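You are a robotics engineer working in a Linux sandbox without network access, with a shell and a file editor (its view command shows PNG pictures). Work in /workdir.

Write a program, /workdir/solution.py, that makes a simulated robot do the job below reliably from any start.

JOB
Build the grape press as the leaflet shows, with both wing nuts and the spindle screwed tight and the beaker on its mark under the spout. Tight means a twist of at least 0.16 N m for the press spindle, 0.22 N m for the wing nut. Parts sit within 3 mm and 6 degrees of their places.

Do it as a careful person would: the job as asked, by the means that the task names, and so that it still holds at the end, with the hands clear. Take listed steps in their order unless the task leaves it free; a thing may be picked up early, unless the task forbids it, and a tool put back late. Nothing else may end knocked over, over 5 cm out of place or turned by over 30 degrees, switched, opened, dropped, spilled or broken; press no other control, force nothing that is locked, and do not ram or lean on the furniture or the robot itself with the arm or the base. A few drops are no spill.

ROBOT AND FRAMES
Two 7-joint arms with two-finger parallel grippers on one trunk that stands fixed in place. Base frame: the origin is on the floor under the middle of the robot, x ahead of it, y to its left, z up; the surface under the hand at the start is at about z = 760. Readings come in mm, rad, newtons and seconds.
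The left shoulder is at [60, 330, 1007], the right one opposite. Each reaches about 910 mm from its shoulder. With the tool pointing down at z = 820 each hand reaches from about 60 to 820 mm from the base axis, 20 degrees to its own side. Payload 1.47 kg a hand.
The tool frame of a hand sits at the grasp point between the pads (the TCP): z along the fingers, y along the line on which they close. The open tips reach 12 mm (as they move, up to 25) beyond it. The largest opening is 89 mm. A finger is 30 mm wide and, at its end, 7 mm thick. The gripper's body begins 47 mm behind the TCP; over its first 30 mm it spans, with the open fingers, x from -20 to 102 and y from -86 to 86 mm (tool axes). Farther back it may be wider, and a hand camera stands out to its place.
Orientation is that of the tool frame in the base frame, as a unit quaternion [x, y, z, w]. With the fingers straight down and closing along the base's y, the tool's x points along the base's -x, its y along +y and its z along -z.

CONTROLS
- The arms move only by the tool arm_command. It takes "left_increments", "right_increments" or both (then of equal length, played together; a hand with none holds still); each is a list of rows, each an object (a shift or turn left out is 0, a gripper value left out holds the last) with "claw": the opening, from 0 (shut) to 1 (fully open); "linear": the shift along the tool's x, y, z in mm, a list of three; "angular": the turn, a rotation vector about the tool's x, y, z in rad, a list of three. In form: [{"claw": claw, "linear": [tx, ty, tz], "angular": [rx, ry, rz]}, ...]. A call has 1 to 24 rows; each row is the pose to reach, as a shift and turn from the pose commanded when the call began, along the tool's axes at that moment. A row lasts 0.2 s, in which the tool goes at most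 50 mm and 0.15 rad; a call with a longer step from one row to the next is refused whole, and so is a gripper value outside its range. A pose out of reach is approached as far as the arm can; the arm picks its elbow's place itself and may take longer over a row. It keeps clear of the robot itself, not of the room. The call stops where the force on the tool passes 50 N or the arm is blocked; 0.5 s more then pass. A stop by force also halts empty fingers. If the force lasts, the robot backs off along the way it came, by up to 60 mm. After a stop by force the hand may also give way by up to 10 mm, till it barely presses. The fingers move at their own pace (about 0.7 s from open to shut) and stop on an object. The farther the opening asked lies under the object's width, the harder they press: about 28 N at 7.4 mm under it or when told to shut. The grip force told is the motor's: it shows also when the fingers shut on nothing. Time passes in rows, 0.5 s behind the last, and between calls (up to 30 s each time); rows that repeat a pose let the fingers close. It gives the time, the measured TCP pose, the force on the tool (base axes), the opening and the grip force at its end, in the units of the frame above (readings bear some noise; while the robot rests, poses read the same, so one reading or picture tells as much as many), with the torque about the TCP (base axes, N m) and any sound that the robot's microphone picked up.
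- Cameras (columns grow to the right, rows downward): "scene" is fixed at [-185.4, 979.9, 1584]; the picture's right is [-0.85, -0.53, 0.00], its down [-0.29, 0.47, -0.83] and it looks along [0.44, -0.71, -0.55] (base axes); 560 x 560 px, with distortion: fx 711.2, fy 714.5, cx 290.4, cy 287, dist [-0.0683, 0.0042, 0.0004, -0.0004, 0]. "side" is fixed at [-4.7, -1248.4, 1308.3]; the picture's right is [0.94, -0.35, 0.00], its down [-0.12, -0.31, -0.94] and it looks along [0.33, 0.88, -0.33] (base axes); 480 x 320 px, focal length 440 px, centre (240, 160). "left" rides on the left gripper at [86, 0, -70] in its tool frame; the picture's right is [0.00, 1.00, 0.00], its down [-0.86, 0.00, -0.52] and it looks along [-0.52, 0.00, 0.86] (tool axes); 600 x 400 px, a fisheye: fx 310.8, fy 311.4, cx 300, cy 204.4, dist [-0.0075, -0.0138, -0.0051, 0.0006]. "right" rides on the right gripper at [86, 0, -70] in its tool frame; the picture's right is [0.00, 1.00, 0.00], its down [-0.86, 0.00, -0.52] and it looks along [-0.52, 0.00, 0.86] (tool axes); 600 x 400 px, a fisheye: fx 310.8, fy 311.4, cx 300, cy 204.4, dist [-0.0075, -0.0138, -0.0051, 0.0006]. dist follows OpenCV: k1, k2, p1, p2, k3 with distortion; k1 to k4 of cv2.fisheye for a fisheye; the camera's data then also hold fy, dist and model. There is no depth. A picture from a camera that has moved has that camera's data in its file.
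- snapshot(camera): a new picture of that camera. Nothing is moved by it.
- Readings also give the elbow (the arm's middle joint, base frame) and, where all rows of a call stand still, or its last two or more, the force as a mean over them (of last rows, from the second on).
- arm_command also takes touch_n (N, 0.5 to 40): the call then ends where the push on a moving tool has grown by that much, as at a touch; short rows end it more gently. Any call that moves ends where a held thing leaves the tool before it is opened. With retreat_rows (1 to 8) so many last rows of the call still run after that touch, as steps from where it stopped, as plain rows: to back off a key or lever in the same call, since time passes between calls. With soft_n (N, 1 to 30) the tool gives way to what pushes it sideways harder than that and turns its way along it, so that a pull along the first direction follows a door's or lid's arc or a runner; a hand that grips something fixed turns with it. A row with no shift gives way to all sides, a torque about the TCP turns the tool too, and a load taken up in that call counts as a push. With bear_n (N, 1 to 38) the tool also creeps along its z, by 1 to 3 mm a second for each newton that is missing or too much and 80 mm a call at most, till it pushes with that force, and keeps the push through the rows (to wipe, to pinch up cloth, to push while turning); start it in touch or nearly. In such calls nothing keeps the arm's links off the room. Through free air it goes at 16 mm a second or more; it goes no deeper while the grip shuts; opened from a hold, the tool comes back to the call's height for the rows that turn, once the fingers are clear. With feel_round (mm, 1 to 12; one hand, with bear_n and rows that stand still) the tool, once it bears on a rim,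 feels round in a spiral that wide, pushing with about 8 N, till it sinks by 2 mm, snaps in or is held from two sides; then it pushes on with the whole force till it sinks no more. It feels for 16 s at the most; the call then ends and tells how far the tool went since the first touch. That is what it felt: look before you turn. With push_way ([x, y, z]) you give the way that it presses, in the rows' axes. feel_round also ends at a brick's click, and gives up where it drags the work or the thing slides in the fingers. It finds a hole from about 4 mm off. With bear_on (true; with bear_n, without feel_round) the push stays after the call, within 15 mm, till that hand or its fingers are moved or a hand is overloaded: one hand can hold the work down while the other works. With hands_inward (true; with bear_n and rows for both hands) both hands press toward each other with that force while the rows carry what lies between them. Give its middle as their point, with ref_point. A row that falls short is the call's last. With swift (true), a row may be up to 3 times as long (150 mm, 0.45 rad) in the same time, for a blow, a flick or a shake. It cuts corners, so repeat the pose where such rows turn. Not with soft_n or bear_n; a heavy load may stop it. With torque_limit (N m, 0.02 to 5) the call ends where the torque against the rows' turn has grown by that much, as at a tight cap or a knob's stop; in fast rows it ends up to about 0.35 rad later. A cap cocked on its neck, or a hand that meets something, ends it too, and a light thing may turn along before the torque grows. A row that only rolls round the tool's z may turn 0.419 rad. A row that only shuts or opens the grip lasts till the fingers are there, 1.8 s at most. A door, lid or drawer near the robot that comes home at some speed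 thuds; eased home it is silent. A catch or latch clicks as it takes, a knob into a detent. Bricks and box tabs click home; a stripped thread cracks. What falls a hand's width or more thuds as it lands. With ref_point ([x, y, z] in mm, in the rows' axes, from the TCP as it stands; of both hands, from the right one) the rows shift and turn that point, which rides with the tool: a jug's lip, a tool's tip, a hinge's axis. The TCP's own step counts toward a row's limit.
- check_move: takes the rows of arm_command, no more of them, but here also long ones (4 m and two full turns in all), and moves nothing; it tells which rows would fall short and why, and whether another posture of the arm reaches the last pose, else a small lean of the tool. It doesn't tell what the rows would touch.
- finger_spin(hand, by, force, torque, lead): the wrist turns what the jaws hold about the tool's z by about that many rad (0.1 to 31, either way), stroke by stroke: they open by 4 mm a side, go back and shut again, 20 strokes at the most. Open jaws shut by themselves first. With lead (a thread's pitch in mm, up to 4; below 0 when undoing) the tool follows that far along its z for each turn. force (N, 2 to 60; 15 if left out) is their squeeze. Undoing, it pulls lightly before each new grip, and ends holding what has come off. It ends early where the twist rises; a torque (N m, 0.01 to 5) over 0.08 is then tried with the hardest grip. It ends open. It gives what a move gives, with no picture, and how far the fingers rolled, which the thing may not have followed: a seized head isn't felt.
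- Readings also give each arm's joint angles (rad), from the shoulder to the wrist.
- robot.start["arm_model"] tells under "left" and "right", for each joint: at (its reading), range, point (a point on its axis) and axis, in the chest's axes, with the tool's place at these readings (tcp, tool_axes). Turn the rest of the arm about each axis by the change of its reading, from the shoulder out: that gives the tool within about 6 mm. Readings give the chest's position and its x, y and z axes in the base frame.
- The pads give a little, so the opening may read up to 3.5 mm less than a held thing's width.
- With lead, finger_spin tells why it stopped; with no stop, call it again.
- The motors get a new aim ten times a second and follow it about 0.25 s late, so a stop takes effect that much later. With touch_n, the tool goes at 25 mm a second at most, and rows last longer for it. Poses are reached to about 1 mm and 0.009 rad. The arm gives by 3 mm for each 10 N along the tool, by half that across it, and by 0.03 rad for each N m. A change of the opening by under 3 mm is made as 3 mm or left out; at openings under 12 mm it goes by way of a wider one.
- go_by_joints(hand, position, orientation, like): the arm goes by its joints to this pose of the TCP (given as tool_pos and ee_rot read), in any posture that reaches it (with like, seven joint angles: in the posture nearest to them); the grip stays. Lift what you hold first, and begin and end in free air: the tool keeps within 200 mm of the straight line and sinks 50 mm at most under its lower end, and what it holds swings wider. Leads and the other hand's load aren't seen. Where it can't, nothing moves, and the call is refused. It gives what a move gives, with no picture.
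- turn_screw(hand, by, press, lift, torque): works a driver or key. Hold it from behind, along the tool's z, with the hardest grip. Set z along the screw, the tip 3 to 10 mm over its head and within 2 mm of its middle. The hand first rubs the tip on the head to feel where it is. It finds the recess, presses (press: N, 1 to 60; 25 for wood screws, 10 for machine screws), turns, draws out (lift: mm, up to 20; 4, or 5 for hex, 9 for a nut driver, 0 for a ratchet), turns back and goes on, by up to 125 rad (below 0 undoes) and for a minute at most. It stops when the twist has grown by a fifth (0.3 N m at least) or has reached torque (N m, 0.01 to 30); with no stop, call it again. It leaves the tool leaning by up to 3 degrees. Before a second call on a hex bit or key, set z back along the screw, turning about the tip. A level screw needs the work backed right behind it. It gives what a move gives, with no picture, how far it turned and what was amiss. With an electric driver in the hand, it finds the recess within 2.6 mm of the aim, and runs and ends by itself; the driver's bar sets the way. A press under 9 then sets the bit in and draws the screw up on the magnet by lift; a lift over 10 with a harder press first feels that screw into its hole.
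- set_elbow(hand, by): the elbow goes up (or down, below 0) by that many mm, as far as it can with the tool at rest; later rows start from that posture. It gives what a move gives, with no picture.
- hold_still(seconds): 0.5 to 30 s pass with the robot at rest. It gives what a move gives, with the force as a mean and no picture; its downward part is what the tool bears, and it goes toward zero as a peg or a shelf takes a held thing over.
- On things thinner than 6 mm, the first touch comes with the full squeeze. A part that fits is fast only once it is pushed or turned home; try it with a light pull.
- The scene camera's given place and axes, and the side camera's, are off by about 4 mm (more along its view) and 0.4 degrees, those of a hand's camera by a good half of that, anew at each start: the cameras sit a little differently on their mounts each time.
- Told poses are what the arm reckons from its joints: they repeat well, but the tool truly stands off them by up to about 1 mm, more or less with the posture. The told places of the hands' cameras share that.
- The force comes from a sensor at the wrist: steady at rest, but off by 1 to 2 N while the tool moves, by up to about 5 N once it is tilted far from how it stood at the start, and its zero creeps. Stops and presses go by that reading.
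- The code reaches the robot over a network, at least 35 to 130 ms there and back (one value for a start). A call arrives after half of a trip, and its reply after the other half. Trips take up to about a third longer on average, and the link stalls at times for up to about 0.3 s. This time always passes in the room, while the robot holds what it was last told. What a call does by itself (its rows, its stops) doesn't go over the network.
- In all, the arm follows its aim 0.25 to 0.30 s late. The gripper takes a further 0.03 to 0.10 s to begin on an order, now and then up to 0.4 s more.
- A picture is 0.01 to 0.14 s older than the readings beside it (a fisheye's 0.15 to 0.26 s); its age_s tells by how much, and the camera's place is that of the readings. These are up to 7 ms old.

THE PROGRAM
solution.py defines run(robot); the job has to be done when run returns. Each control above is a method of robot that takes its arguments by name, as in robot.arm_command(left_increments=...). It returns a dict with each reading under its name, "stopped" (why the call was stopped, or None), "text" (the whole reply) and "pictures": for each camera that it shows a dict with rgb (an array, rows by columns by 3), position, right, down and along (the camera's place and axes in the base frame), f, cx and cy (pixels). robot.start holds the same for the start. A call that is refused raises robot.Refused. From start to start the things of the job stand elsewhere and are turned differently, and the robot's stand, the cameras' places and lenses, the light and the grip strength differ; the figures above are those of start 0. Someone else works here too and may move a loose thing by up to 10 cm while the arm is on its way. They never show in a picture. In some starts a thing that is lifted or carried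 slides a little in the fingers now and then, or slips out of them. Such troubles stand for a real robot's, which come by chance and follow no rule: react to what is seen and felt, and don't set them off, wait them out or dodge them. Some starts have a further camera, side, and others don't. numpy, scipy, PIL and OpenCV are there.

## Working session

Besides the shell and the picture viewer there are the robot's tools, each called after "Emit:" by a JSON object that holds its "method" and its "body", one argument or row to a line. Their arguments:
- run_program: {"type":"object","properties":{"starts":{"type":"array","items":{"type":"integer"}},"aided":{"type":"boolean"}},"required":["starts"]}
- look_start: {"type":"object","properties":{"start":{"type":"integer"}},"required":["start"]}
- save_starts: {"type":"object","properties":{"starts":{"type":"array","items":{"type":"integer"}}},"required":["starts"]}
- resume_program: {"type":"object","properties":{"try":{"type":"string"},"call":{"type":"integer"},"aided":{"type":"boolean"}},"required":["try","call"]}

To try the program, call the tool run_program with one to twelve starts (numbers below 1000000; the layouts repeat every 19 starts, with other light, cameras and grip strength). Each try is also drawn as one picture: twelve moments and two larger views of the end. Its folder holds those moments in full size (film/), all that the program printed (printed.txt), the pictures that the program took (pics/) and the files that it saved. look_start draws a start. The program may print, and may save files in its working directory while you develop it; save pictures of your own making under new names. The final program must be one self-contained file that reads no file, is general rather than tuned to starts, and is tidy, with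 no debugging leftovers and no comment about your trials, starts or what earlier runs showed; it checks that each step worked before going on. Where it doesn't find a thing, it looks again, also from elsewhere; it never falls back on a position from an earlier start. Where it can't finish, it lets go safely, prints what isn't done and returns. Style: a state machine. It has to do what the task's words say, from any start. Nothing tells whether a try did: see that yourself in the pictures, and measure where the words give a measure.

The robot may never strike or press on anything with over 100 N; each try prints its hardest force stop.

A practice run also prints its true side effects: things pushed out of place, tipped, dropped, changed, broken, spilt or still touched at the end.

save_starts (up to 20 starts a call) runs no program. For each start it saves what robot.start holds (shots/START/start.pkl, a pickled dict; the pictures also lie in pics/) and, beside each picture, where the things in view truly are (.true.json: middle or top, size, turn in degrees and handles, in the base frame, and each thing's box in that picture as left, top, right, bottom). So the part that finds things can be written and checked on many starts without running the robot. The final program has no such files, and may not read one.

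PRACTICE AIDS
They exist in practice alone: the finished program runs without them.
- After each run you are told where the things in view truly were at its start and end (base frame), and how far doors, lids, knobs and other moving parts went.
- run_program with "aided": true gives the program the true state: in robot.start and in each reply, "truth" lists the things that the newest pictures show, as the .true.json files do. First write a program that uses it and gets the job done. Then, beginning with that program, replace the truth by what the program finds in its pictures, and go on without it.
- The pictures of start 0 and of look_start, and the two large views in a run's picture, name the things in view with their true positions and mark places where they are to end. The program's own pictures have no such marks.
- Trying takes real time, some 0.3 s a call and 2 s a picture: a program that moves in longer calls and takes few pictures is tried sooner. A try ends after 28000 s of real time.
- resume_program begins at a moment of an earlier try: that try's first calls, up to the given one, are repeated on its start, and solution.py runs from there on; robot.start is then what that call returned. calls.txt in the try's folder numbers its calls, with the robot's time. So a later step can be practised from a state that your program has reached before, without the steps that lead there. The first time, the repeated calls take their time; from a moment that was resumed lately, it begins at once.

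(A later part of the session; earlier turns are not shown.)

```bash
cd /workdir && cat dev/dbg.py dev/t.py; echo ------; cat dev/x3.py dev/x4.py dev/x5.py dev/x2.py; echo -----; cat /tmp/pl.py /tmp/p1.py /tmp/p3.py; cat tool_list.py; ls runs start0/pics
```

```text
# ---- DEBUG
import pickle, time
np.set_printoptions(suppress=True,precision=2,linewidth=200)
LOG=[]
_look=Arm.look
_vinit=View.__init__
def _vi(self,picture,camera,tool,gap):
    _vinit(self,picture,camera,tool,gap); self.n=len(LOG); LOG.append(dict(picture=picture,tool=tool,gap=gap,camera=camera))
View.__init__=_vi
def dump(**k):
    pickle.dump(dict(views=[dict(v,camera=None,mount=v['camera'].mount,cam=id(v['camera'])) for v in LOG],**k),open('log.pkl','wb'))
def show(T): return np.r_[T[:3,3],np.degrees([yaw_of(T),tilt_of(T)])]
def diff(A,B): return np.r_[A[:3,3]-B[:3,3],np.degrees(rotvec(A@inv(B)))]
def eye_pose(point,dist,heading,slant):
    T=downward((0,0,0),heading,slant-0.543); c=T@MOUNT
    return shifted(T,np.array(point)-c[:3,2]*dist-c[:3,3])
def go(a,T):
    qs=a.chain.postures(T)
    if not qs: print('no posture',show(T)); return False
    t=a.robot_time if hasattr(a,'robot_time') else 0
    a.swing(qs[0],T); return True
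import glob,pickle,sys,time
sys.path.insert(0,'/workdir/dev')
import os
for _f in sorted(glob.glob('/workdir/src/*.py')): exec(compile(open(_f).read(),_f,'exec'))
np.set_printoptions(suppress=True,precision=2,linewidth=200)
def save(path,rgb): cv2.imwrite(path,cv2.cvtColor(np.ascontiguousarray(rgb),cv2.COLOR_RGB2BGR))
def survey(s,told=False):
    f=glob.glob(f'/workdir/runs/00[67]_start{s}/e.pkl')[0]
    L=pickle.load(open(f,'rb')); cams={'l':Camera(),'r':Camera()}; V={}
    for tag,p,tp,tR,gap in L[2:-1]:
        tool=pose(tp,tR)
        if told: tool=frame(p['position'],p['along'],p['right'])@inv(MOUNT)
        V[tag]=View(p,cams['l' if tag[0] in 'ls' else 'r'],tool,gap)
    return V,cams,L[-1][1]
def overlay(view,items,size=400,pad=12,gamma=0.75,dots=True,text=None,box=None):
    pts=[]
    for shape,T in items:
        rows=shape.seen_from(apply(inv(T),view.pose[:3,3])); pts.append(view.project(apply(T,rows[:,:3])))
    uv=np.vstack(pts) if pts else np.zeros((0,2))
    if box is None:
        lo=np.clip(uv.min(0)-pad,0,[560,360]); hi=np.clip(uv.max(0)+pad,40,[600,400])
    else: lo,hi=np.array(box[:2],float),np.array(box[2:],float)
    s=size/max(hi-lo); mid=(lo+hi)/2
    A=np.array([[s,0,size/2-s*mid[0]],[0,s,size/2-s*mid[1]]])
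    im=cv2.warpAffine((255*(view.rgb/255.)**gamma).astype(np.uint8),A,(size,size),flags=cv2.INTER_CUBIC)
    if dots:
        for u in uv@A[:,:2].T+A[:,2]: cv2.circle(im,tuple(int(x) for x in np.round(u*8)),7,(0,255,255),-1,cv2.LINE_AA,3)
    if text: cv2.putText(im,text,(4,16),0,0.5,(255,255,255),1,cv2.LINE_AA)
    return im
def sheet(ims,cols,path='/workdir/pics/a.png'):
    ims=list(ims)
    while len(ims)%cols: ims.append(ims[0]*0)
    save(path,np.vstack([np.hstack(ims[i:i+cols]) for i in range(0,len(ims),cols)]))
def show(T): return np.r_[T[:3,3],np.degrees([yaw_of(T),tilt_of(T)])]
def loadlog(run):
    D=pickle.load(open(glob.glob(f'/workdir/runs/{run}*/log.pkl')[0],'rb')); cams={}; V=[]
    for v in D['views']:
        c=cams.setdefault(v['cam'],Camera()); c.mount=v['mount']; V.append(View(v['picture'],c,v['tool'],v['gap']))
    return V,D
def diff(A,B): return np.r_[A[:3,3]-B[:3,3],np.degrees(rotvec(A@inv(B)))]
from scipy.optimize import least_squares
def pfit(build,par,free,sets,reaches=(4,3,2,2,1.5),blockers=None,fitpose=True):
    """sets: list of [T, views]; shape parameters shared"""
    par=dict(par)
    for reach in reaches:
        sh=build(par); E=sh.edges
        J=np.array([(build(dict(par,**{k:par[k]+1e-3})).edges[:,:3]-E[:,:3])/1e-3 for k in free]).reshape(len(free),len(E),3)
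        A=[];b=[];w=[]; n=len(free)+6*len(sets)
        for j,(T,views) in enumerate(sets):
            for v in views:
                eye=apply(inv(T),v.pose[:3,3]); idx=np.nonzero(sh.facing(eye))[0]
                for s in sh.solids: idx=idx[~s.hides(E[idx,:3],eye)]
                idx=idx[v.shows(apply(T,E[idx,:3]),blockers[j] if blockers else ())]
                if not len(idx): continue
                P=apply(T,E[idx,:3]); W=E[idx,3:6]@T[:3,:3].T; uv=v.project(P); al=unit(v.project(P+W)-uv)
                off,cl=v.nearest_edges(uv,al,reach); N=np.cross(unit(P-v.pose[:3,3]),W); ln=np.linalg.norm(N,axis=1); N=unit(N)
                N=N*((v.project(P+N)-uv)*al[:,::-1]*(-1,1)).sum(1)[:,None]
                r=np.zeros((len(P),n)); r[:,:len(free)]=np.einsum('knj,nj->nk',J[:,idx]@T[:3,:3].T,N)
                if fitpose: r[:,len(free)+6*j:len(free)+6*j+6]=np.hstack([N,np.cross(P-T[:3,3],N)/20])
                A.append(r);b.append(off);w.append(cl*ln)
        A=np.vstack(A);b=np.concatenate(b);w=np.concatenate(w);x=np.zeros(n)
        for i in range(5):
            t=w/(1+((A@x-b)/(0.15+reach/5))**2); x=np.linalg.solve(A.T@(A*t[:,None])+np.eye(n)*1.0,A.T@(b*t))
        for k,d in zip(free,x): par[k]+=d
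        for j,s in enumerate(sets): s[0]=nudged(s[0],x[len(free)+6*j:len(free)+6*j+6]*[1,1,1,.05,.05,.05],s[0][:3,3])
    print({k:round(float(par[k]),2) for k in free},'med',np.median(np.abs(A@x-b)[w>0.2]).round(2))
    return par
def calib(s):
    V,cams,tr=survey(s,True); b=[t for t in tr if t['name']=='grape press base'][0]
    a=math.radians(b['yaw']+90); T0=flat(b['centre'][0]+30*math.cos(a),b['centre'][1]+30*math.sin(a),0,a)
    f=Fit(PRESS.shape,T0,[V[k] for k in('p0','p1','p2','r0','r1')],(5,5,.5,1e-3,1e-3,.1),camera=cams['r']).run(5,4,3,2,2,1.5)
    g=Fit(PRESS.shape,f.T,[V[k] for k in('l0','l1','s0','s1')],(1,1,.3,1e-3,1e-3,.003),camera=cams['l']).run(6,5,4,3,2,2,1.5)
    return V,f.T,tr
np.set_printoptions(legacy='1.25')
------
def run(robot):
    try: body(robot)
    finally: dump()
def calibrate(a,T0,heads):
    vs=[]
    for h,sl in heads:
        go(a,eye_pose(apply(T0,(0,0,820)),290,h,sl)); vs.append(a.look())
    f=Fit(press_shape(4),T0,vs,(5,5,0.7,1e-3,1e-3,.1),camera=a.camera).run(5,4,3,2,2,1.5)
    print('press',show(f.T),f.match,diff(a.camera.mount,MOUNT)); return f.T
def say(a,tag):
    print(tag,show(a.T),'F',a.force,'M',a.moment,'gap',a.gap,[l for l in a.text.split('\n') if not l.startswith(('left_','right_','chest','time'))and 'allow a turn' not in l])
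def body(robot):
    L,R=Arm(robot,'left'),Arm(robot,'right')
    tr={t['name']:t for t in robot.start['truth']}; b=tr['grape press base']
    a=math.radians(b['yaw']+90); T0=flat(b['centre'][0]+30*math.cos(a),b['centre'][1]+30*math.sin(a),0,a)
    go(L,downward((300,520,1120),0))
    P=calibrate(R,T0,[(2.6,0.55),(1.0,0.3),(-0.4,0.15),(-1.6,0.5)])
    Y=flat(*tr['press yoke']['centre'][:2],770,math.radians(tr['press yoke']['yaw']+90))
    go(R,downward((430,0,1060),math.pi/2)); R.glide(downward((*Y[:2,3]+[0,-60],920),math.pi/2),gap=50); v=R.look()
    f=Fit(YOKE.shape,Y,[v],(3,3,.3,.003,.003,.1)).run(6,4,3,2,2); Y=f.T; print('yoke',show(Y),f.match)
    G=downward((0,0,3+24),math.pi/2)
    R.glide(Y@pose((0,0,60))@G,Y@G,pace=15); R.jaws(0); say(R,'grip'); R.shift([0,0,110]); v=R.look()
    f=Fit(YOKE.shape,R.T@inv(G),[v],(1,2,2,.02,.02,.02)).run(4,3,2,2); H=inv(R.T)@f.T; print('inhand',diff(H,inv(G)),f.match)
    goal=P@pose((0,0,SHOULDER))
    R.glide(downward((430,50,1040),math.pi/2),goal@pose((0,0,70))@inv(H),goal@pose((0,0,36))@inv(H)); v=R.look()
    f=Fit(YOKE.shape,R.T@H,[v],(1,1,1,.02,.02,.02)).run(4,3,2,2); H2=inv(R.T)@f.T; print('inhand',diff(H2,H),f.match); H=H2
    for dx,dy in [(0,0),(1,0),(-1,0),(2,0),(-2,0),(0,1),(0,-1),(0,2),(0,-2),(0,0)]:
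        R.glide(goal@pose((dx,dy,35))@inv(H),rest=1); f0=R.force; a=inv(goal)@R.T@H
        R.shift([0,0,-40],pace=4,touch_n=8); b=inv(goal)@R.T@H
        print((dx,dy),'from',show(a),'to',show(b),'F',R.force-f0)
        if (dx,dy)!=(0,0) or not R.stopped or b[2,3]>3 or 'once' not in locals(): R.shift([0,0,35-b[2,3]],pace=8); once=1
    R.jaws(50); R.shift([0,0,80]); R.look()
    c=np.array([P[0,3]-80,P[1,3]-400,780]); vs=[]
    for h in (-1.57,0):
        go(R,eye_pose(c,230,h,0.35)); vs.append(R.look())
    fs=[spot(NUT,vs,h,NUT.usual,half=9,tries=2)[0] for h in hints(NUT,vs,grid(c[0]+span(120,5),c[1]+span(70,5),[778]),6)]
    print([(show(f.T),f.match) for f in fs])
    N=max([f for f in fs if tilt_of(f.T)<0.2],key=lambda f:f.evidence).T; N=flat(*N[:3,3],yaw_of(N))
    if abs(wrap(yaw_of(N)+math.pi/2))>math.pi/2: N=N@turn(EZ*math.pi)
    G=downward((0,0,6+23),math.pi/2)
    go(R,N@pose((0,0,150))@G); R.glide(N@pose((0,0,40))@G,gap=54); v=R.look()
    f=Fit(NUT.shape,N,vs+[v],(2,2,1,.003,.003,.1)).run(3,2,2); N=f.T
    R.glide(N@G,pace=15); R.jaws(0); say(R,'nut'); R.shift([0,0,250]); v=R.look()
    f=Fit(NUT.shape,R.T@inv(G),[v],(1,1,1,.05,.05,.05)).run(5,3,2,2); H=inv(R.T)@f.T; print('inhand',diff(H,inv(G)),f.match)
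    H=inv(G)
    goal=flat(*apply(P,(0,-100,ROD_TOP)),0)
    go(R,goal@pose((0,0,50))@G); R.glide(goal@pose((0,0,4))@G); R.look()
    for dx,dy in [(0,0),(1.5,0),(-1.5,0),(0,1.5),(0,-1.5),(0,0)]:
        R.glide(goal@pose((dx,dy,3))@inv(H),rest=1); f0=R.force; a=inv(goal)@R.T@H
        R.shift([0,0,-15],pace=2,touch_n=5); b=inv(goal)@R.T@H
        print((dx,dy),'from',show(a),'to',show(b),'F',R.force-f0); say(R,'')
        R.shift([0,0,3-b[2,3]],pace=4)
    R.shift([0,0,-15],pace=2,touch_n=5); R.look(); print('J7',R.q[6])
    for k in range(4):
        R.play([R.aim@turn(EZ*0.2*(i+1)) for i in range(4)],bear_n=4,torque_limit=0.3); say(R,'turn'); print(show(inv(goal)@R.T@H),R.q[6])
    R.look()
def run(robot):
    try: body(robot)
    finally: dump()
def say(a,tag):
    print(tag,a.text.split('\n')[0],show(a.T)[2:4],'F',a.force,'M',a.moment,'gap',a.gap,[l[:200] for l in a.text.split('\n') if not l.startswith(('left_','right_','chest','time'))and 'allow a turn' not in l])
def body(robot):
    R=Arm(robot,'right')
    R.take(robot.finger_spin(hand='right',by=12,force=20,lead=1.25),True); say(R,'spin'); print(R.q[6])
    R.look()
    R.jaws(0); say(R,'shut')
    for k in range(14):
        R.jaws(50); R.play([R.aim@turn(-EZ*math.pi*(i+1)/8) for i in range(8)]) if R.q[6]>-0.5 else 0; R.jaws(0)
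        ok=R.play([R.aim@pose((0,0,0.625*(i+1)/24))@turn(EZ*math.pi*(i+1)/24) for i in range(24)],torque_limit=0.1); say(R,'stroke')
        if not ok: break
    for k in range(8):
        R.play([R.aim@turn(EZ*0.02*(i+1)) for i in range(3)],torque_limit=0.2); R.rest(); say(R,'step')
        if abs(R.moment[2])>0.5: break
    R.jaws(50); R.shift([0,0,60]); R.look()
    R.glide(downward((480,-380,1050),0),downward((480,-400,900),0),downward((480,-400,830),0))
    for g in (0.1,10,20,30,40,50,60,75,89):
        R.jaws(g); R.glide(downward((500,-440,770+finger_tip(g)+4),0)); R.shift([0,0,-12],pace=1.5,touch_n=4); print(g,R.gap,round(R.T[2,3]-770,1),finger_tip(R.gap),R.force[2]); R.shift([0,0,15])
np.set_printoptions(legacy='1.25')
def run(robot):
    try: body(robot)
    finally: dump()
def say(a,tag):
    print(tag,a.text.split('\n')[0],show(a.T)[2:4],'F',a.force,'M',a.moment,'gap',a.gap,[l[:200] for l in a.text.split('\n') if not l.startswith(('left_','right_','chest','time'))and 'allow a turn' not in l])
def body(robot):
    R=Arm(robot,'right'); say(R,'start'); R.look()
    R.jaws(50); R.shift([0,0,-3]); R.jaws(0); say(R,'shut'); R.look()
    for k in range(45):
        R.play([R.aim@turn(EZ*0.03)]*3); say(R,'step')
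        if k%4==3: R.rest(1); say(R,'  rest')
        if abs(R.moment[2])>1.6: break
    R.look()
def run(robot):
    try: body(robot)
    finally: dump()
def calibrate(a,T0,heads):
    vs=[]
    for h,sl in heads:
        go(a,eye_pose(apply(T0,(0,0,820)),290,h,sl)); vs.append(a.look())
    f=Fit(press_shape(4),T0,vs,(5,5,0.7,1e-3,1e-3,.1),camera=a.camera).run(5,4,3,2,2,1.5)
    print('press',show(f.T),f.match,diff(a.camera.mount,MOUNT)); return f.T
def body(robot):
    L,R=Arm(robot,'left'),Arm(robot,'right')
    tr=robot.start['truth']; b=[t for t in tr if t['name']=='grape press base'][0]
    a=math.radians(b['yaw']+90); T0=flat(b['centre'][0]+30*math.cos(a),b['centre'][1]+30*math.sin(a),0,a)
    go(L,downward((300,520,1120),0))
    P=calibrate(R,T0,[(2.6,0.55),(1.0,0.3),(-0.4,0.15),(-1.6,0.5)])
    go(R,downward((300,-520,1120),0))
    P=calibrate(L,T0,[(-2.6,0.55),(-1.0,0.3),(0.4,0.15),(1.6,0.5)])
    st=min([t for t in tr if t['name']=='oak stave'],key=lambda t:t['centre'][1]-t['centre'][0])
    S=flat(*st['centre'][:2],770,0); sh=stave_shape(2)
    top=Shape(2).box(-4.5,4.5,-14,14,22,76,foot=False)
    go(L,downward((*S[:2,3],1060),-math.pi/2))
    L.glide(downward((*S[:2,3],910),-math.pi/2),gap=32); v=L.look()
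    f=Fit(top,S,[v],(3,3,0.5,0.01,0.01,0.1)).run(7,5,3,2,2); S=f.T; print('stave',show(S),f.match)
    for h,sl in ((0,1.0),(0.8,.6),(-1.57,1.1)):
        L.shift([0,0,60]); go(L,eye_pose(apply(S,(0,0,70)),135 if sl>.9 else 180,h,sl)); L.look()
    L.shift([0,0,60]); go(L,downward((*S[:2,3],940),-math.pi/2))
    G=downward((0,0,76+24.3-24),-math.pi/2)
    L.glide(flat(*S[:3,3],yaw_of(S))@G,pace=15); L.jaws(0)
    L.shift([0,0,200]); C=np.array([420,100,1100])
    go(L,downward(C,-math.pi/2,-1.2)); tip=apply(L.T,(0,0,70)); go(R,downward((420,-250,1150),-1.57))
    for h,sl,d in ((-1.57,0.2,190),(-1.57,1.1,125),(-0.5,1.0,125)):
        R.glide(eye_pose(tip,d+60,h,sl)); R.glide(eye_pose(tip,d,h,sl)); R.look(); R.glide(eye_pose(tip,d+60,h,sl))
    L.glide(L.aim@turn(EZ*1.57))
    for h,sl,d in ((-1.57,0.2,190),(-1.57,1.1,125),(-0.5,1.0,125)):
        R.glide(eye_pose(tip,d+60,h,sl)); R.glide(eye_pose(tip,d,h,sl)); R.look(); R.glide(eye_pose(tip,d+60,h,sl))
-----
exec(open('/workdir/dev/t.py').read())
class FA:
    def __init__(s,st,name):
        s.name=name; chest=pose(st['chest position'],np.array(st['chest axes']).T); s.chain=Chain(st['arm_model'][name],chest)
KINDS={k.name:k for k in (PRESS,LEAFLET,RACK,MAT,STAVE,YOKE,PLUNGER,SPINDLE,RING,HOOP,BEAKER,NUT)}
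def scene(s):
    st=pickle.load(open(f'/workdir/shots/{s%19}/start.pkl','rb')); arms=[FA(st,'right'),FA(st,'left')]
    sc=Scene([a.chain.shoulder for a in arms]); sc.things=[Thing(KINDS[n],T) for n,T in pickle.load(open(f'/tmp/scene{s}.pkl','rb'))]
    return arms,sc,sc.one(PRESS).T
def upto(sc,P,kind):
    for step in STEPS:
        if step.kind is kind: return step
        th=sc.one(step.kind)
        if th: th.move(P@step.seat); th.seat=step.seat
def why(arms,sc,th,place,n=25):
    pl=Planner(arms,sc,th); seen={}
    for base,pinch,k,goal in pl.options(place):
        key=(PINCHES[th.kind].index(pinch),k); r=seen.setdefault(key,dict(low=round(np.degrees(lean(th.T@pinch.T@Pinch.TURNS[k]))),high=round(np.degrees(lean(goal@pinch.T@Pinch.TURNS[k]))),best=-99,pick=0,own=0,goal=0,ikp=set(),ikg=set(),ways=0,post=0))
        for g in pinch.grips(k):
            gap=g.width+SLACK; c=pl.clearance(pl.room,th.T@g.T,gap); r['best']=round(max(r['best'],c),1)
            if c<1: continue
            r['pick']+=1
            if pl.clearance(pl.own,g.T,gap)<1: continue
            r['own']+=1
            if pl.clearance(pl.room,goal@g.T,gap)<1: continue
            r['goal']+=1
            r['ikp']|={a.name[0] for a in arms if pl.postures(a,th.T@g.T)}; r['ikg']|={a.name[0] for a in arms if pl.postures(a,goal@g.T)}
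            if r['ways']<3:
                h=pl.ways(g,th.T,np.zeros(3)); t=pl.ways(g,goal,place.aside); r['w']=(bool(h),bool(t)); r['ways']+=bool(h and t)
                if h and t: r['p']=[(bool(pl.posture(a,*h)),bool(pl.posture(a,*t[::-1]))) for a in arms]
            break
    for k,r in list(seen.items())[:n]: print(k,r)
exec(open('/workdir/dev/t.py').read())
RES=pickle.load(open('/tmp/res.pkl','rb'))
class FA:
    def __init__(s,st,name):
        s.name=name; chest=pose(st['chest position'],np.array(st['chest axes']).T); s.chain=Chain(st['arm_model'][name],chest)
K={k.name:k for k in (RACK,MAT,YOKE,PLUNGER,SPINDLE,RING,HOOP,BEAKER)}
for s in map(int,sys.argv[1:]):
    st=pickle.load(open(f'/workdir/shots/{s}/start.pkl','rb')); arms=[FA(st,'right'),FA(st,'left')]
    V,P,tr=calib(s); sc=Scene([a.chain.shoulder for a in arms]); r=RES[s]
    sc.things+=[Thing(PRESS,P),Thing(LEAFLET,flat(P[0,3]+165,P[1,3],0)),Thing(RACK,r['rack tray']),Thing(MAT,r['mat tray'])]
    L=[V[k] for k in('l0','l1')]; R=[V[k] for k in('r0','r1')]
    sc.find_staves(L); t=time.time()
    for k,v,c in ((YOKE,L,RACK),(PLUNGER,L,RACK),(SPINDLE,L+[V['s0'],V['s1']],RACK),(RING,R,MAT),(HOOP,R,MAT),(BEAKER,R,MAT)):
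        if not sc.search(k,v,sc.one(c).centre,230): print('  no',k.name)
    t1=time.time(); n=sc.search(NUT,R+[V[k] for k in('n0','n1','n2','n3')],sc.one(MAT).centre+(0,-120,0),170,wanted=2,count=8)
    print(s,'press',show(P),'staves',len(sc.loose(STAVE)),'nuts',len(n),f'{t1-t:.1f} {time.time()-t1:.1f}s')
    pickle.dump([(t.kind.name,t.T) for t in sc.things],open(f'/tmp/scene{s}.pkl','wb'))
exec(open('/tmp/pl.py').read())
for s in map(int,sys.argv[1:]):
    arms,sc,P=scene(s); out=[]
    for step in STEPS:
        t=time.time(); c=None
        for th in sorted(sc.loose(step.kind),key=lambda t:np.linalg.norm(t.centre-P[:3,3]))[:2]:
            c=Planner(arms,sc,th).carry(step.place(P))
            if c: break
        if not c: out.append(f'{step.kind.name} FAIL{len(sc.loose(step.kind))} {time.time()-t:.1f}s'); continue
        out.append(f'{step.kind.name[-4:]} {c.arm.name[0]} w{c.grip.width:.0f} c{c.cost:.2f}/{c.grip.cost:.2f} {np.degrees(lean(th.T@c.grip.T)):.0f}>{np.degrees(lean(c.goal@c.grip.T)):.0f} {time.time()-t:.1f}s' if step.kind is not STAVE else f'{c.arm.name[0]}{c.cost:.1f}/{time.time()-t:.1f}s')
        th.move(c.goal); th.seat=step.seat
    print(s,' | '.join(out))
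import json,glob,pickle
for s in range(19):
    d={}
    for f in glob.glob(f'shots/{s}/pics/*.true.json'):
        for t in json.load(open(f))['things']:
            d[(t['name'],tuple(t['centre']))]=t
    st=pickle.load(open(f'shots/{s}/start.pkl','rb'))
    print('---',s, st['left_tool_pos'], st['right_tool_pos'], st['chest position'] if 'chest position' in st else None)
    sv=[k[1][:2] for k in d if k[0]=='oak stave']
    print('  staves',len(sv),sorted(sv), set(t['yaw'] for k,t in d.items() if k[0]=='oak stave'))
    for k,t in sorted(d.items()):
        if k[0]!='oak stave': print('  ',t['name'],t['centre'],t['size'],t['yaw'],t['foot_top_z'], {a:b for a,b in t.items() if a not in('name','centre','size','yaw','tilt','foot_top_z','box')})
print(st.keys())
for k,v in st.items():
    if k!='pictures': print(k,v)
print({k:{a:(b if a!='rgb' else b.shape) for a,b in v.items()} for k,v in st['pictures'].items()})
runs:
002_start0
003_start0
004_start0
005_start0
006_start1
006_start10
006_start11
006_start12
006_start2
006_start3
006_start4
006_start5
006_start6
006_start7
006_start8
006_start9
007_start0
007_start13
007_start14
007_start15
007_start16
007_start17
007_start18
008_start0
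009_start0
010_start0
011_start15
012_start15
013_start15
014_start15

start0/pics:
000_left.json
000_left.png
000_right.json
000_right.png
000_scene.json
000_scene.png
000_side.json
000_side.png
```

View /workdir/start0/pics/000_scene.png

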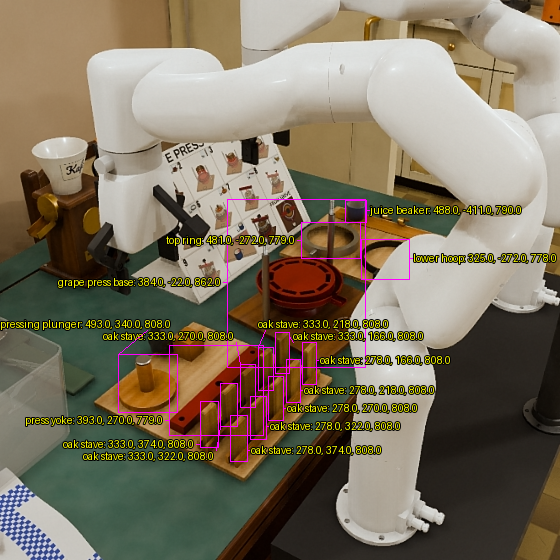

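```bash
cd /workdir && ls -la pics | head -50; ls runs/002_start0 runs/002_start0/pics | head -60; ls /tmp/*.pkl /tmp/*.py
```

```text
total 32160
drwxr-xr-x 2 agent agent    4096 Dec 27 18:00 .
drwxr-xr-x 8 agent agent    4096 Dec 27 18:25 ..
-rw-r--r-- 1 agent agent 1462033 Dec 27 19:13 a.png
-rw-r--r-- 1 agent agent 3625135 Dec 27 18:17 b.png
-rw-r--r-- 1 agent agent 3666232 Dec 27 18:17 c.png
-rw-r--r-- 1 agent agent 3482614 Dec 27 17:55 m_left_0.png
-rw-r--r-- 1 agent agent  407185 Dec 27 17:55 m_left_18.png
-rw-r--r-- 1 agent agent 3500392 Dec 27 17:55 m_left_9.png
-rw-r--r-- 1 agent agent 3429965 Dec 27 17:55 m_right_0.png
-rw-r--r-- 1 agent agent  413274 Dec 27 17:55 m_right_18.png
-rw-r--r-- 1 agent agent 3485465 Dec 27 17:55 m_right_9.png
-rw-r--r-- 1 agent agent 4417386 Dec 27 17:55 m_scene_0.png
-rw-r--r-- 1 agent agent  486697 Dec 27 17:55 m_scene_18.png
-rw-r--r-- 1 agent agent 4525306 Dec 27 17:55 m_scene_9.png
runs/002_start0:
calls.txt
e1.pkl
film
film.png
pics
printed.txt
solution.py

runs/002_start0/pics:
000_left.json
000_left.png
000_right.json
000_right.png
000_scene.json
000_scene.png
000_side.json
000_side.png
002_right.json
002_right.png
004_right.json
004_right.png
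006_right.json
006_right.png
009_right.json
009_right.png
011_right.json
011_right.png
013_right.json
013_right.png
015_right.json
015_right.png
019_right.json
019_right.png
022_right.json
022_right.png
024_right.json
024_right.png
027_left.json
027_left.png
030_left.json
030_left.png
032_left.json
032_left.png
/tmp/f1.py
/tmp/f2.py
/tmp/f3.py
/tmp/k1.py
/tmp/m.py
/tmp/nuts.pkl
/tmp/o.py
/tmp/p1.py
/tmp/p2.py
/tmp/p3.py
/tmp/p4.py
/tmp/pl.py
/tmp/res.pkl
/tmp/s1.py
/tmp/scene0.pkl
/tmp/scene1.pkl
/tmp/scene10.pkl
/tmp/scene11.pkl
/tmp/scene12.pkl
/tmp/scene13.pkl
/tmp/scene14.pkl
/tmp/scene15.pkl
/tmp/scene16.pkl
/tmp/scene17.pkl
/tmp/scene18.pkl
/tmp/scene2.pkl
/tmp/scene3.pkl
/tmp/scene4.pkl
/tmp/scene5.pkl
/tmp/scene6.pkl
/tmp/scene7.pkl
/tmp/scene8.pkl
/tmp/scene9.pkl
/tmp/sp.pkl
```

```bash
cd /workdir && cp /tmp/pl.py /tmp/p1.py /tmp/p3.py dev/ && mkdir -p dev/data && cp /tmp/*.pkl dev/data/ && python3 -c "
import cv2,glob,numpy as np
fs=sorted(glob.glob('runs/002_start0/pics/0[0-3]*_right.png'))
ims=[cv2.imread(f) for f in fs[1:10]]
cv2.imwrite('pics/a.png',np.vstack([np.hstack(ims[i:i+3]) for i in range(0,9,3)]))
print(fs)"
```

```text
['runs/002_start0/pics/000_right.png', 'runs/002_start0/pics/002_right.png', 'runs/002_start0/pics/004_right.png', 'runs/002_start0/pics/006_right.png', 'runs/002_start0/pics/009_right.png', 'runs/002_start0/pics/011_right.png', 'runs/002_start0/pics/013_right.png', 'runs/002_start0/pics/015_right.png', 'runs/002_start0/pics/019_right.png', 'runs/002_start0/pics/022_right.png', 'runs/002_start0/pics/024_right.png']
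```

View /workdir/pics/a.png

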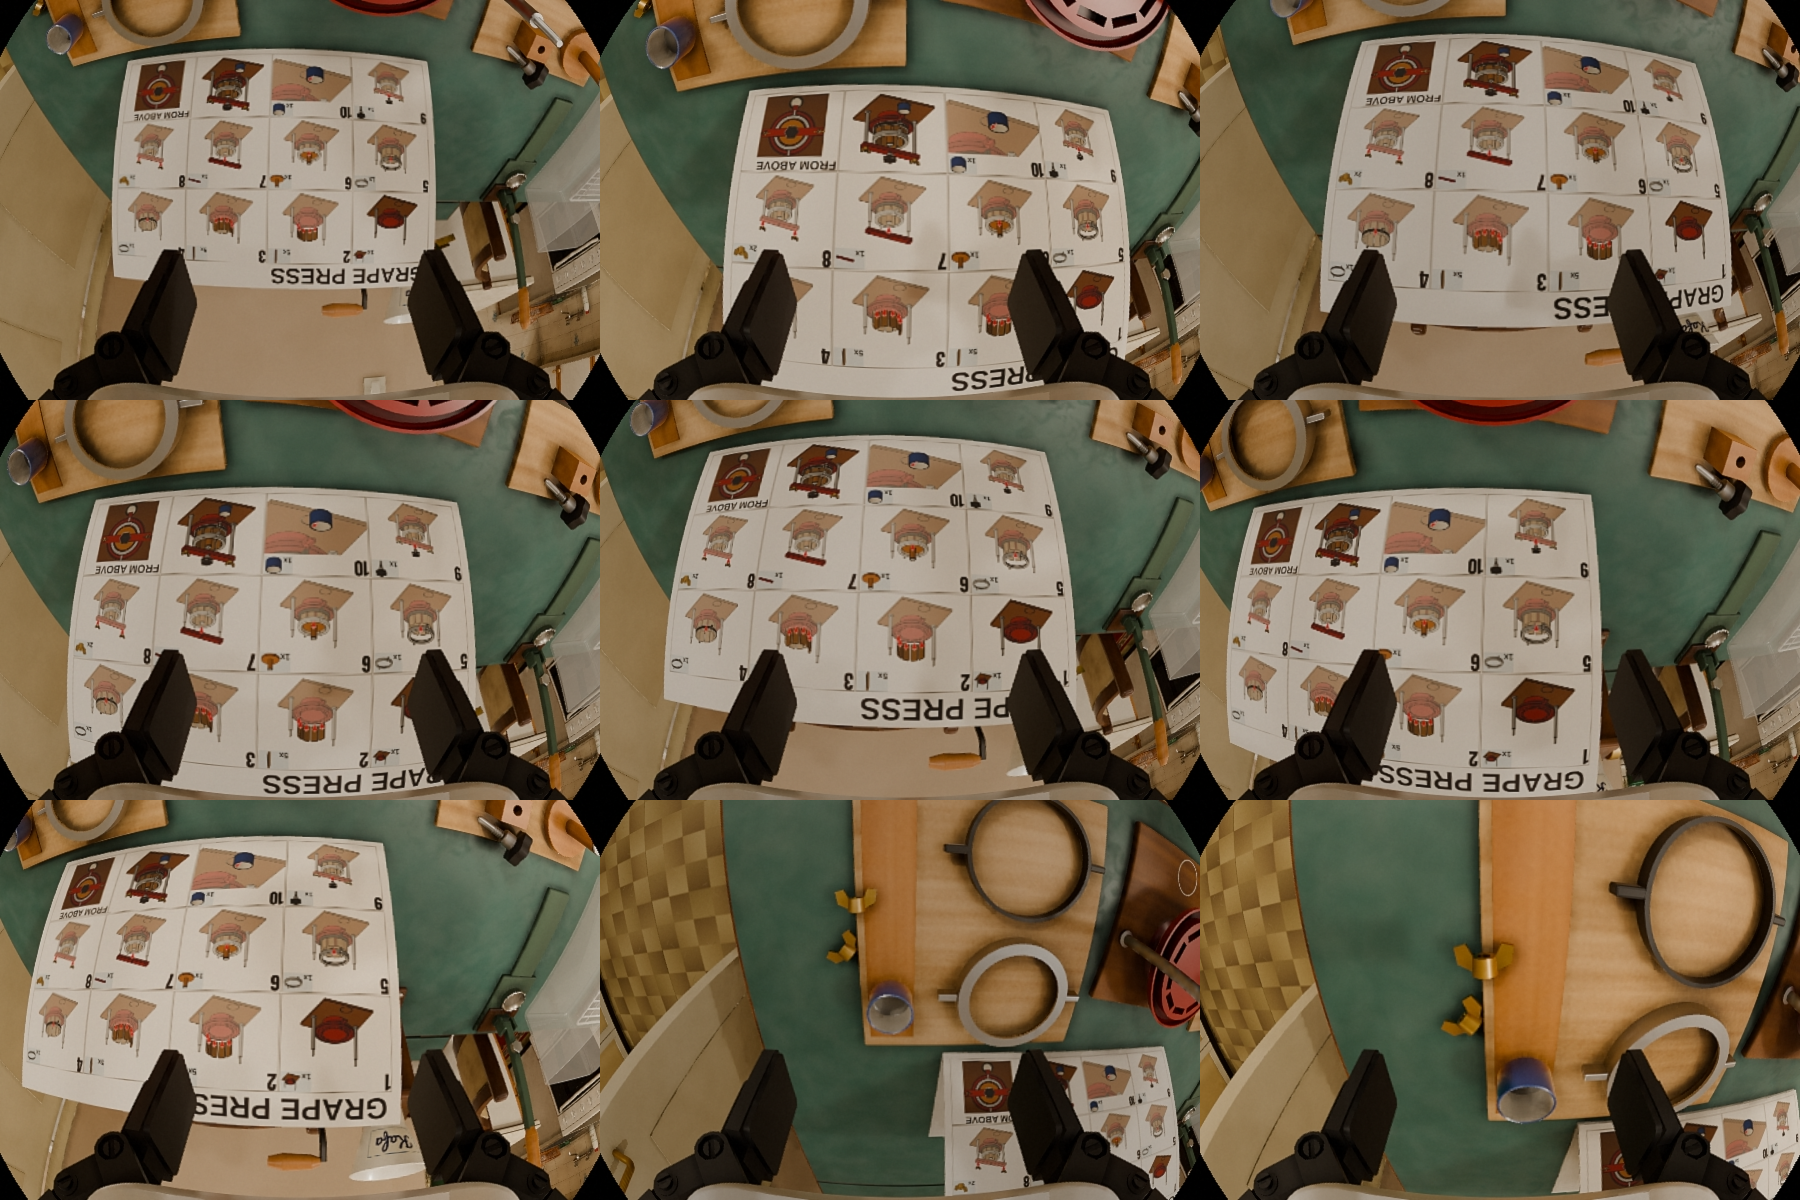

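```bash
cd /workdir && ls runs/003_start0/pics | grep png | head -40; python3 -c "
import cv2,glob,numpy as np
a=cv2.imread('runs/002_start0/pics/004_right.png'); b=cv2.imread('runs/002_start0/pics/015_right.png');c=cv2.imread('runs/002_start0/pics/019_right.png')
def crop(a,x0,x1,y0,y1): return cv2.resize(cv2.rotate(a[y0:y1,x0:x1],cv2.ROTATE_180),None,fx=6,fy=6,interpolation=cv2.INTER_CUBIC)
cv2.imwrite('pics/a.png',np.vstack([crop(b,130,420,260,370),crop(c,90,380,190,290)]))
"
```

```text
000_left.png
000_right.png
000_scene.png
000_side.png
003_right.png
```

View /workdir/pics/a.png

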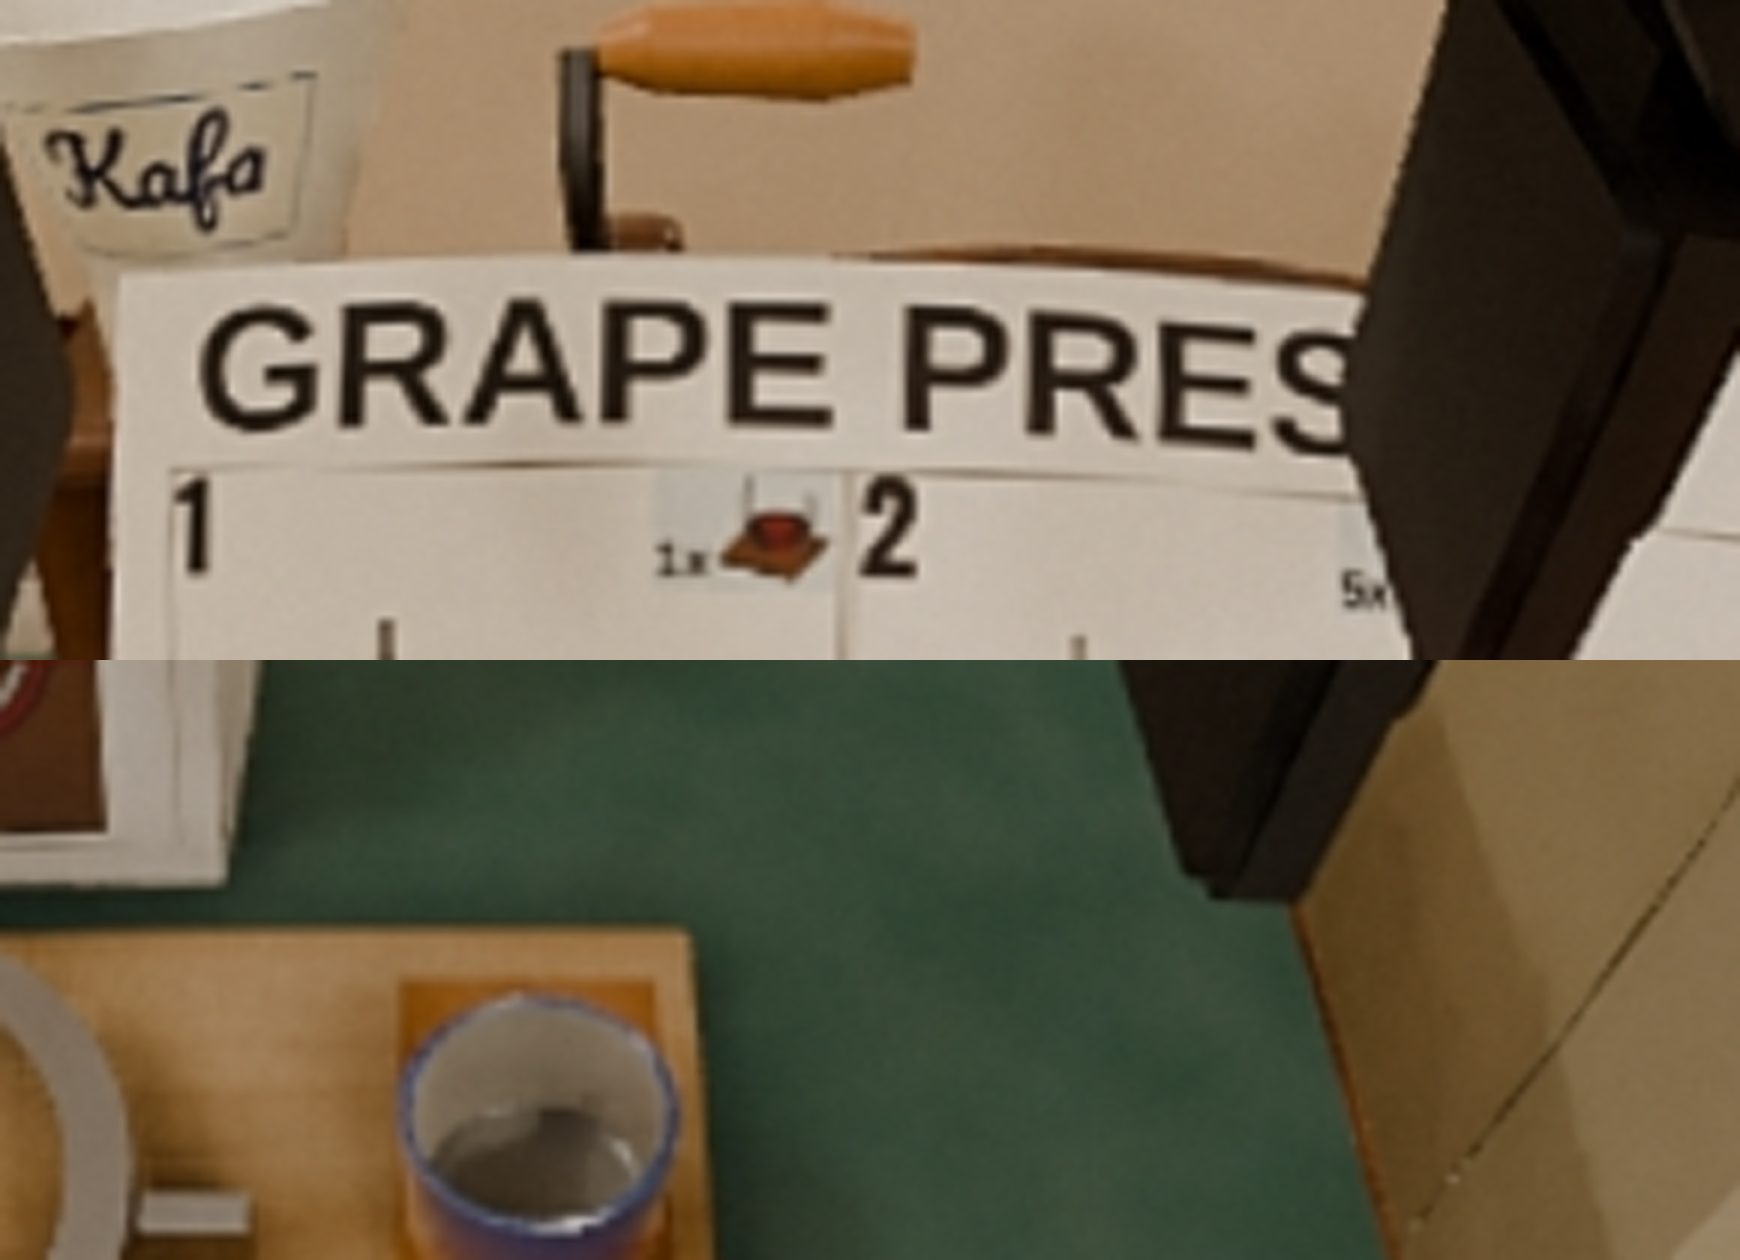

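```bash
cd /workdir && python3 -c "
import cv2,glob,numpy as np
b=cv2.imread('runs/002_start0/pics/015_right.png');c=cv2.imread('runs/002_start0/pics/013_right.png')
def crop(a,x0,x1,y0,y1): return cv2.resize(cv2.rotate(a[y0:y1,x0:x1],cv2.ROTATE_180),None,fx=5,fy=5,interpolation=cv2.INTER_CUBIC)
cv2.imwrite('pics/a.png',np.vstack([crop(b,110,400,195,275),crop(b,110,400,120,200),crop(b,130,420,30,120)]))
"
```

```text
(no output)
```

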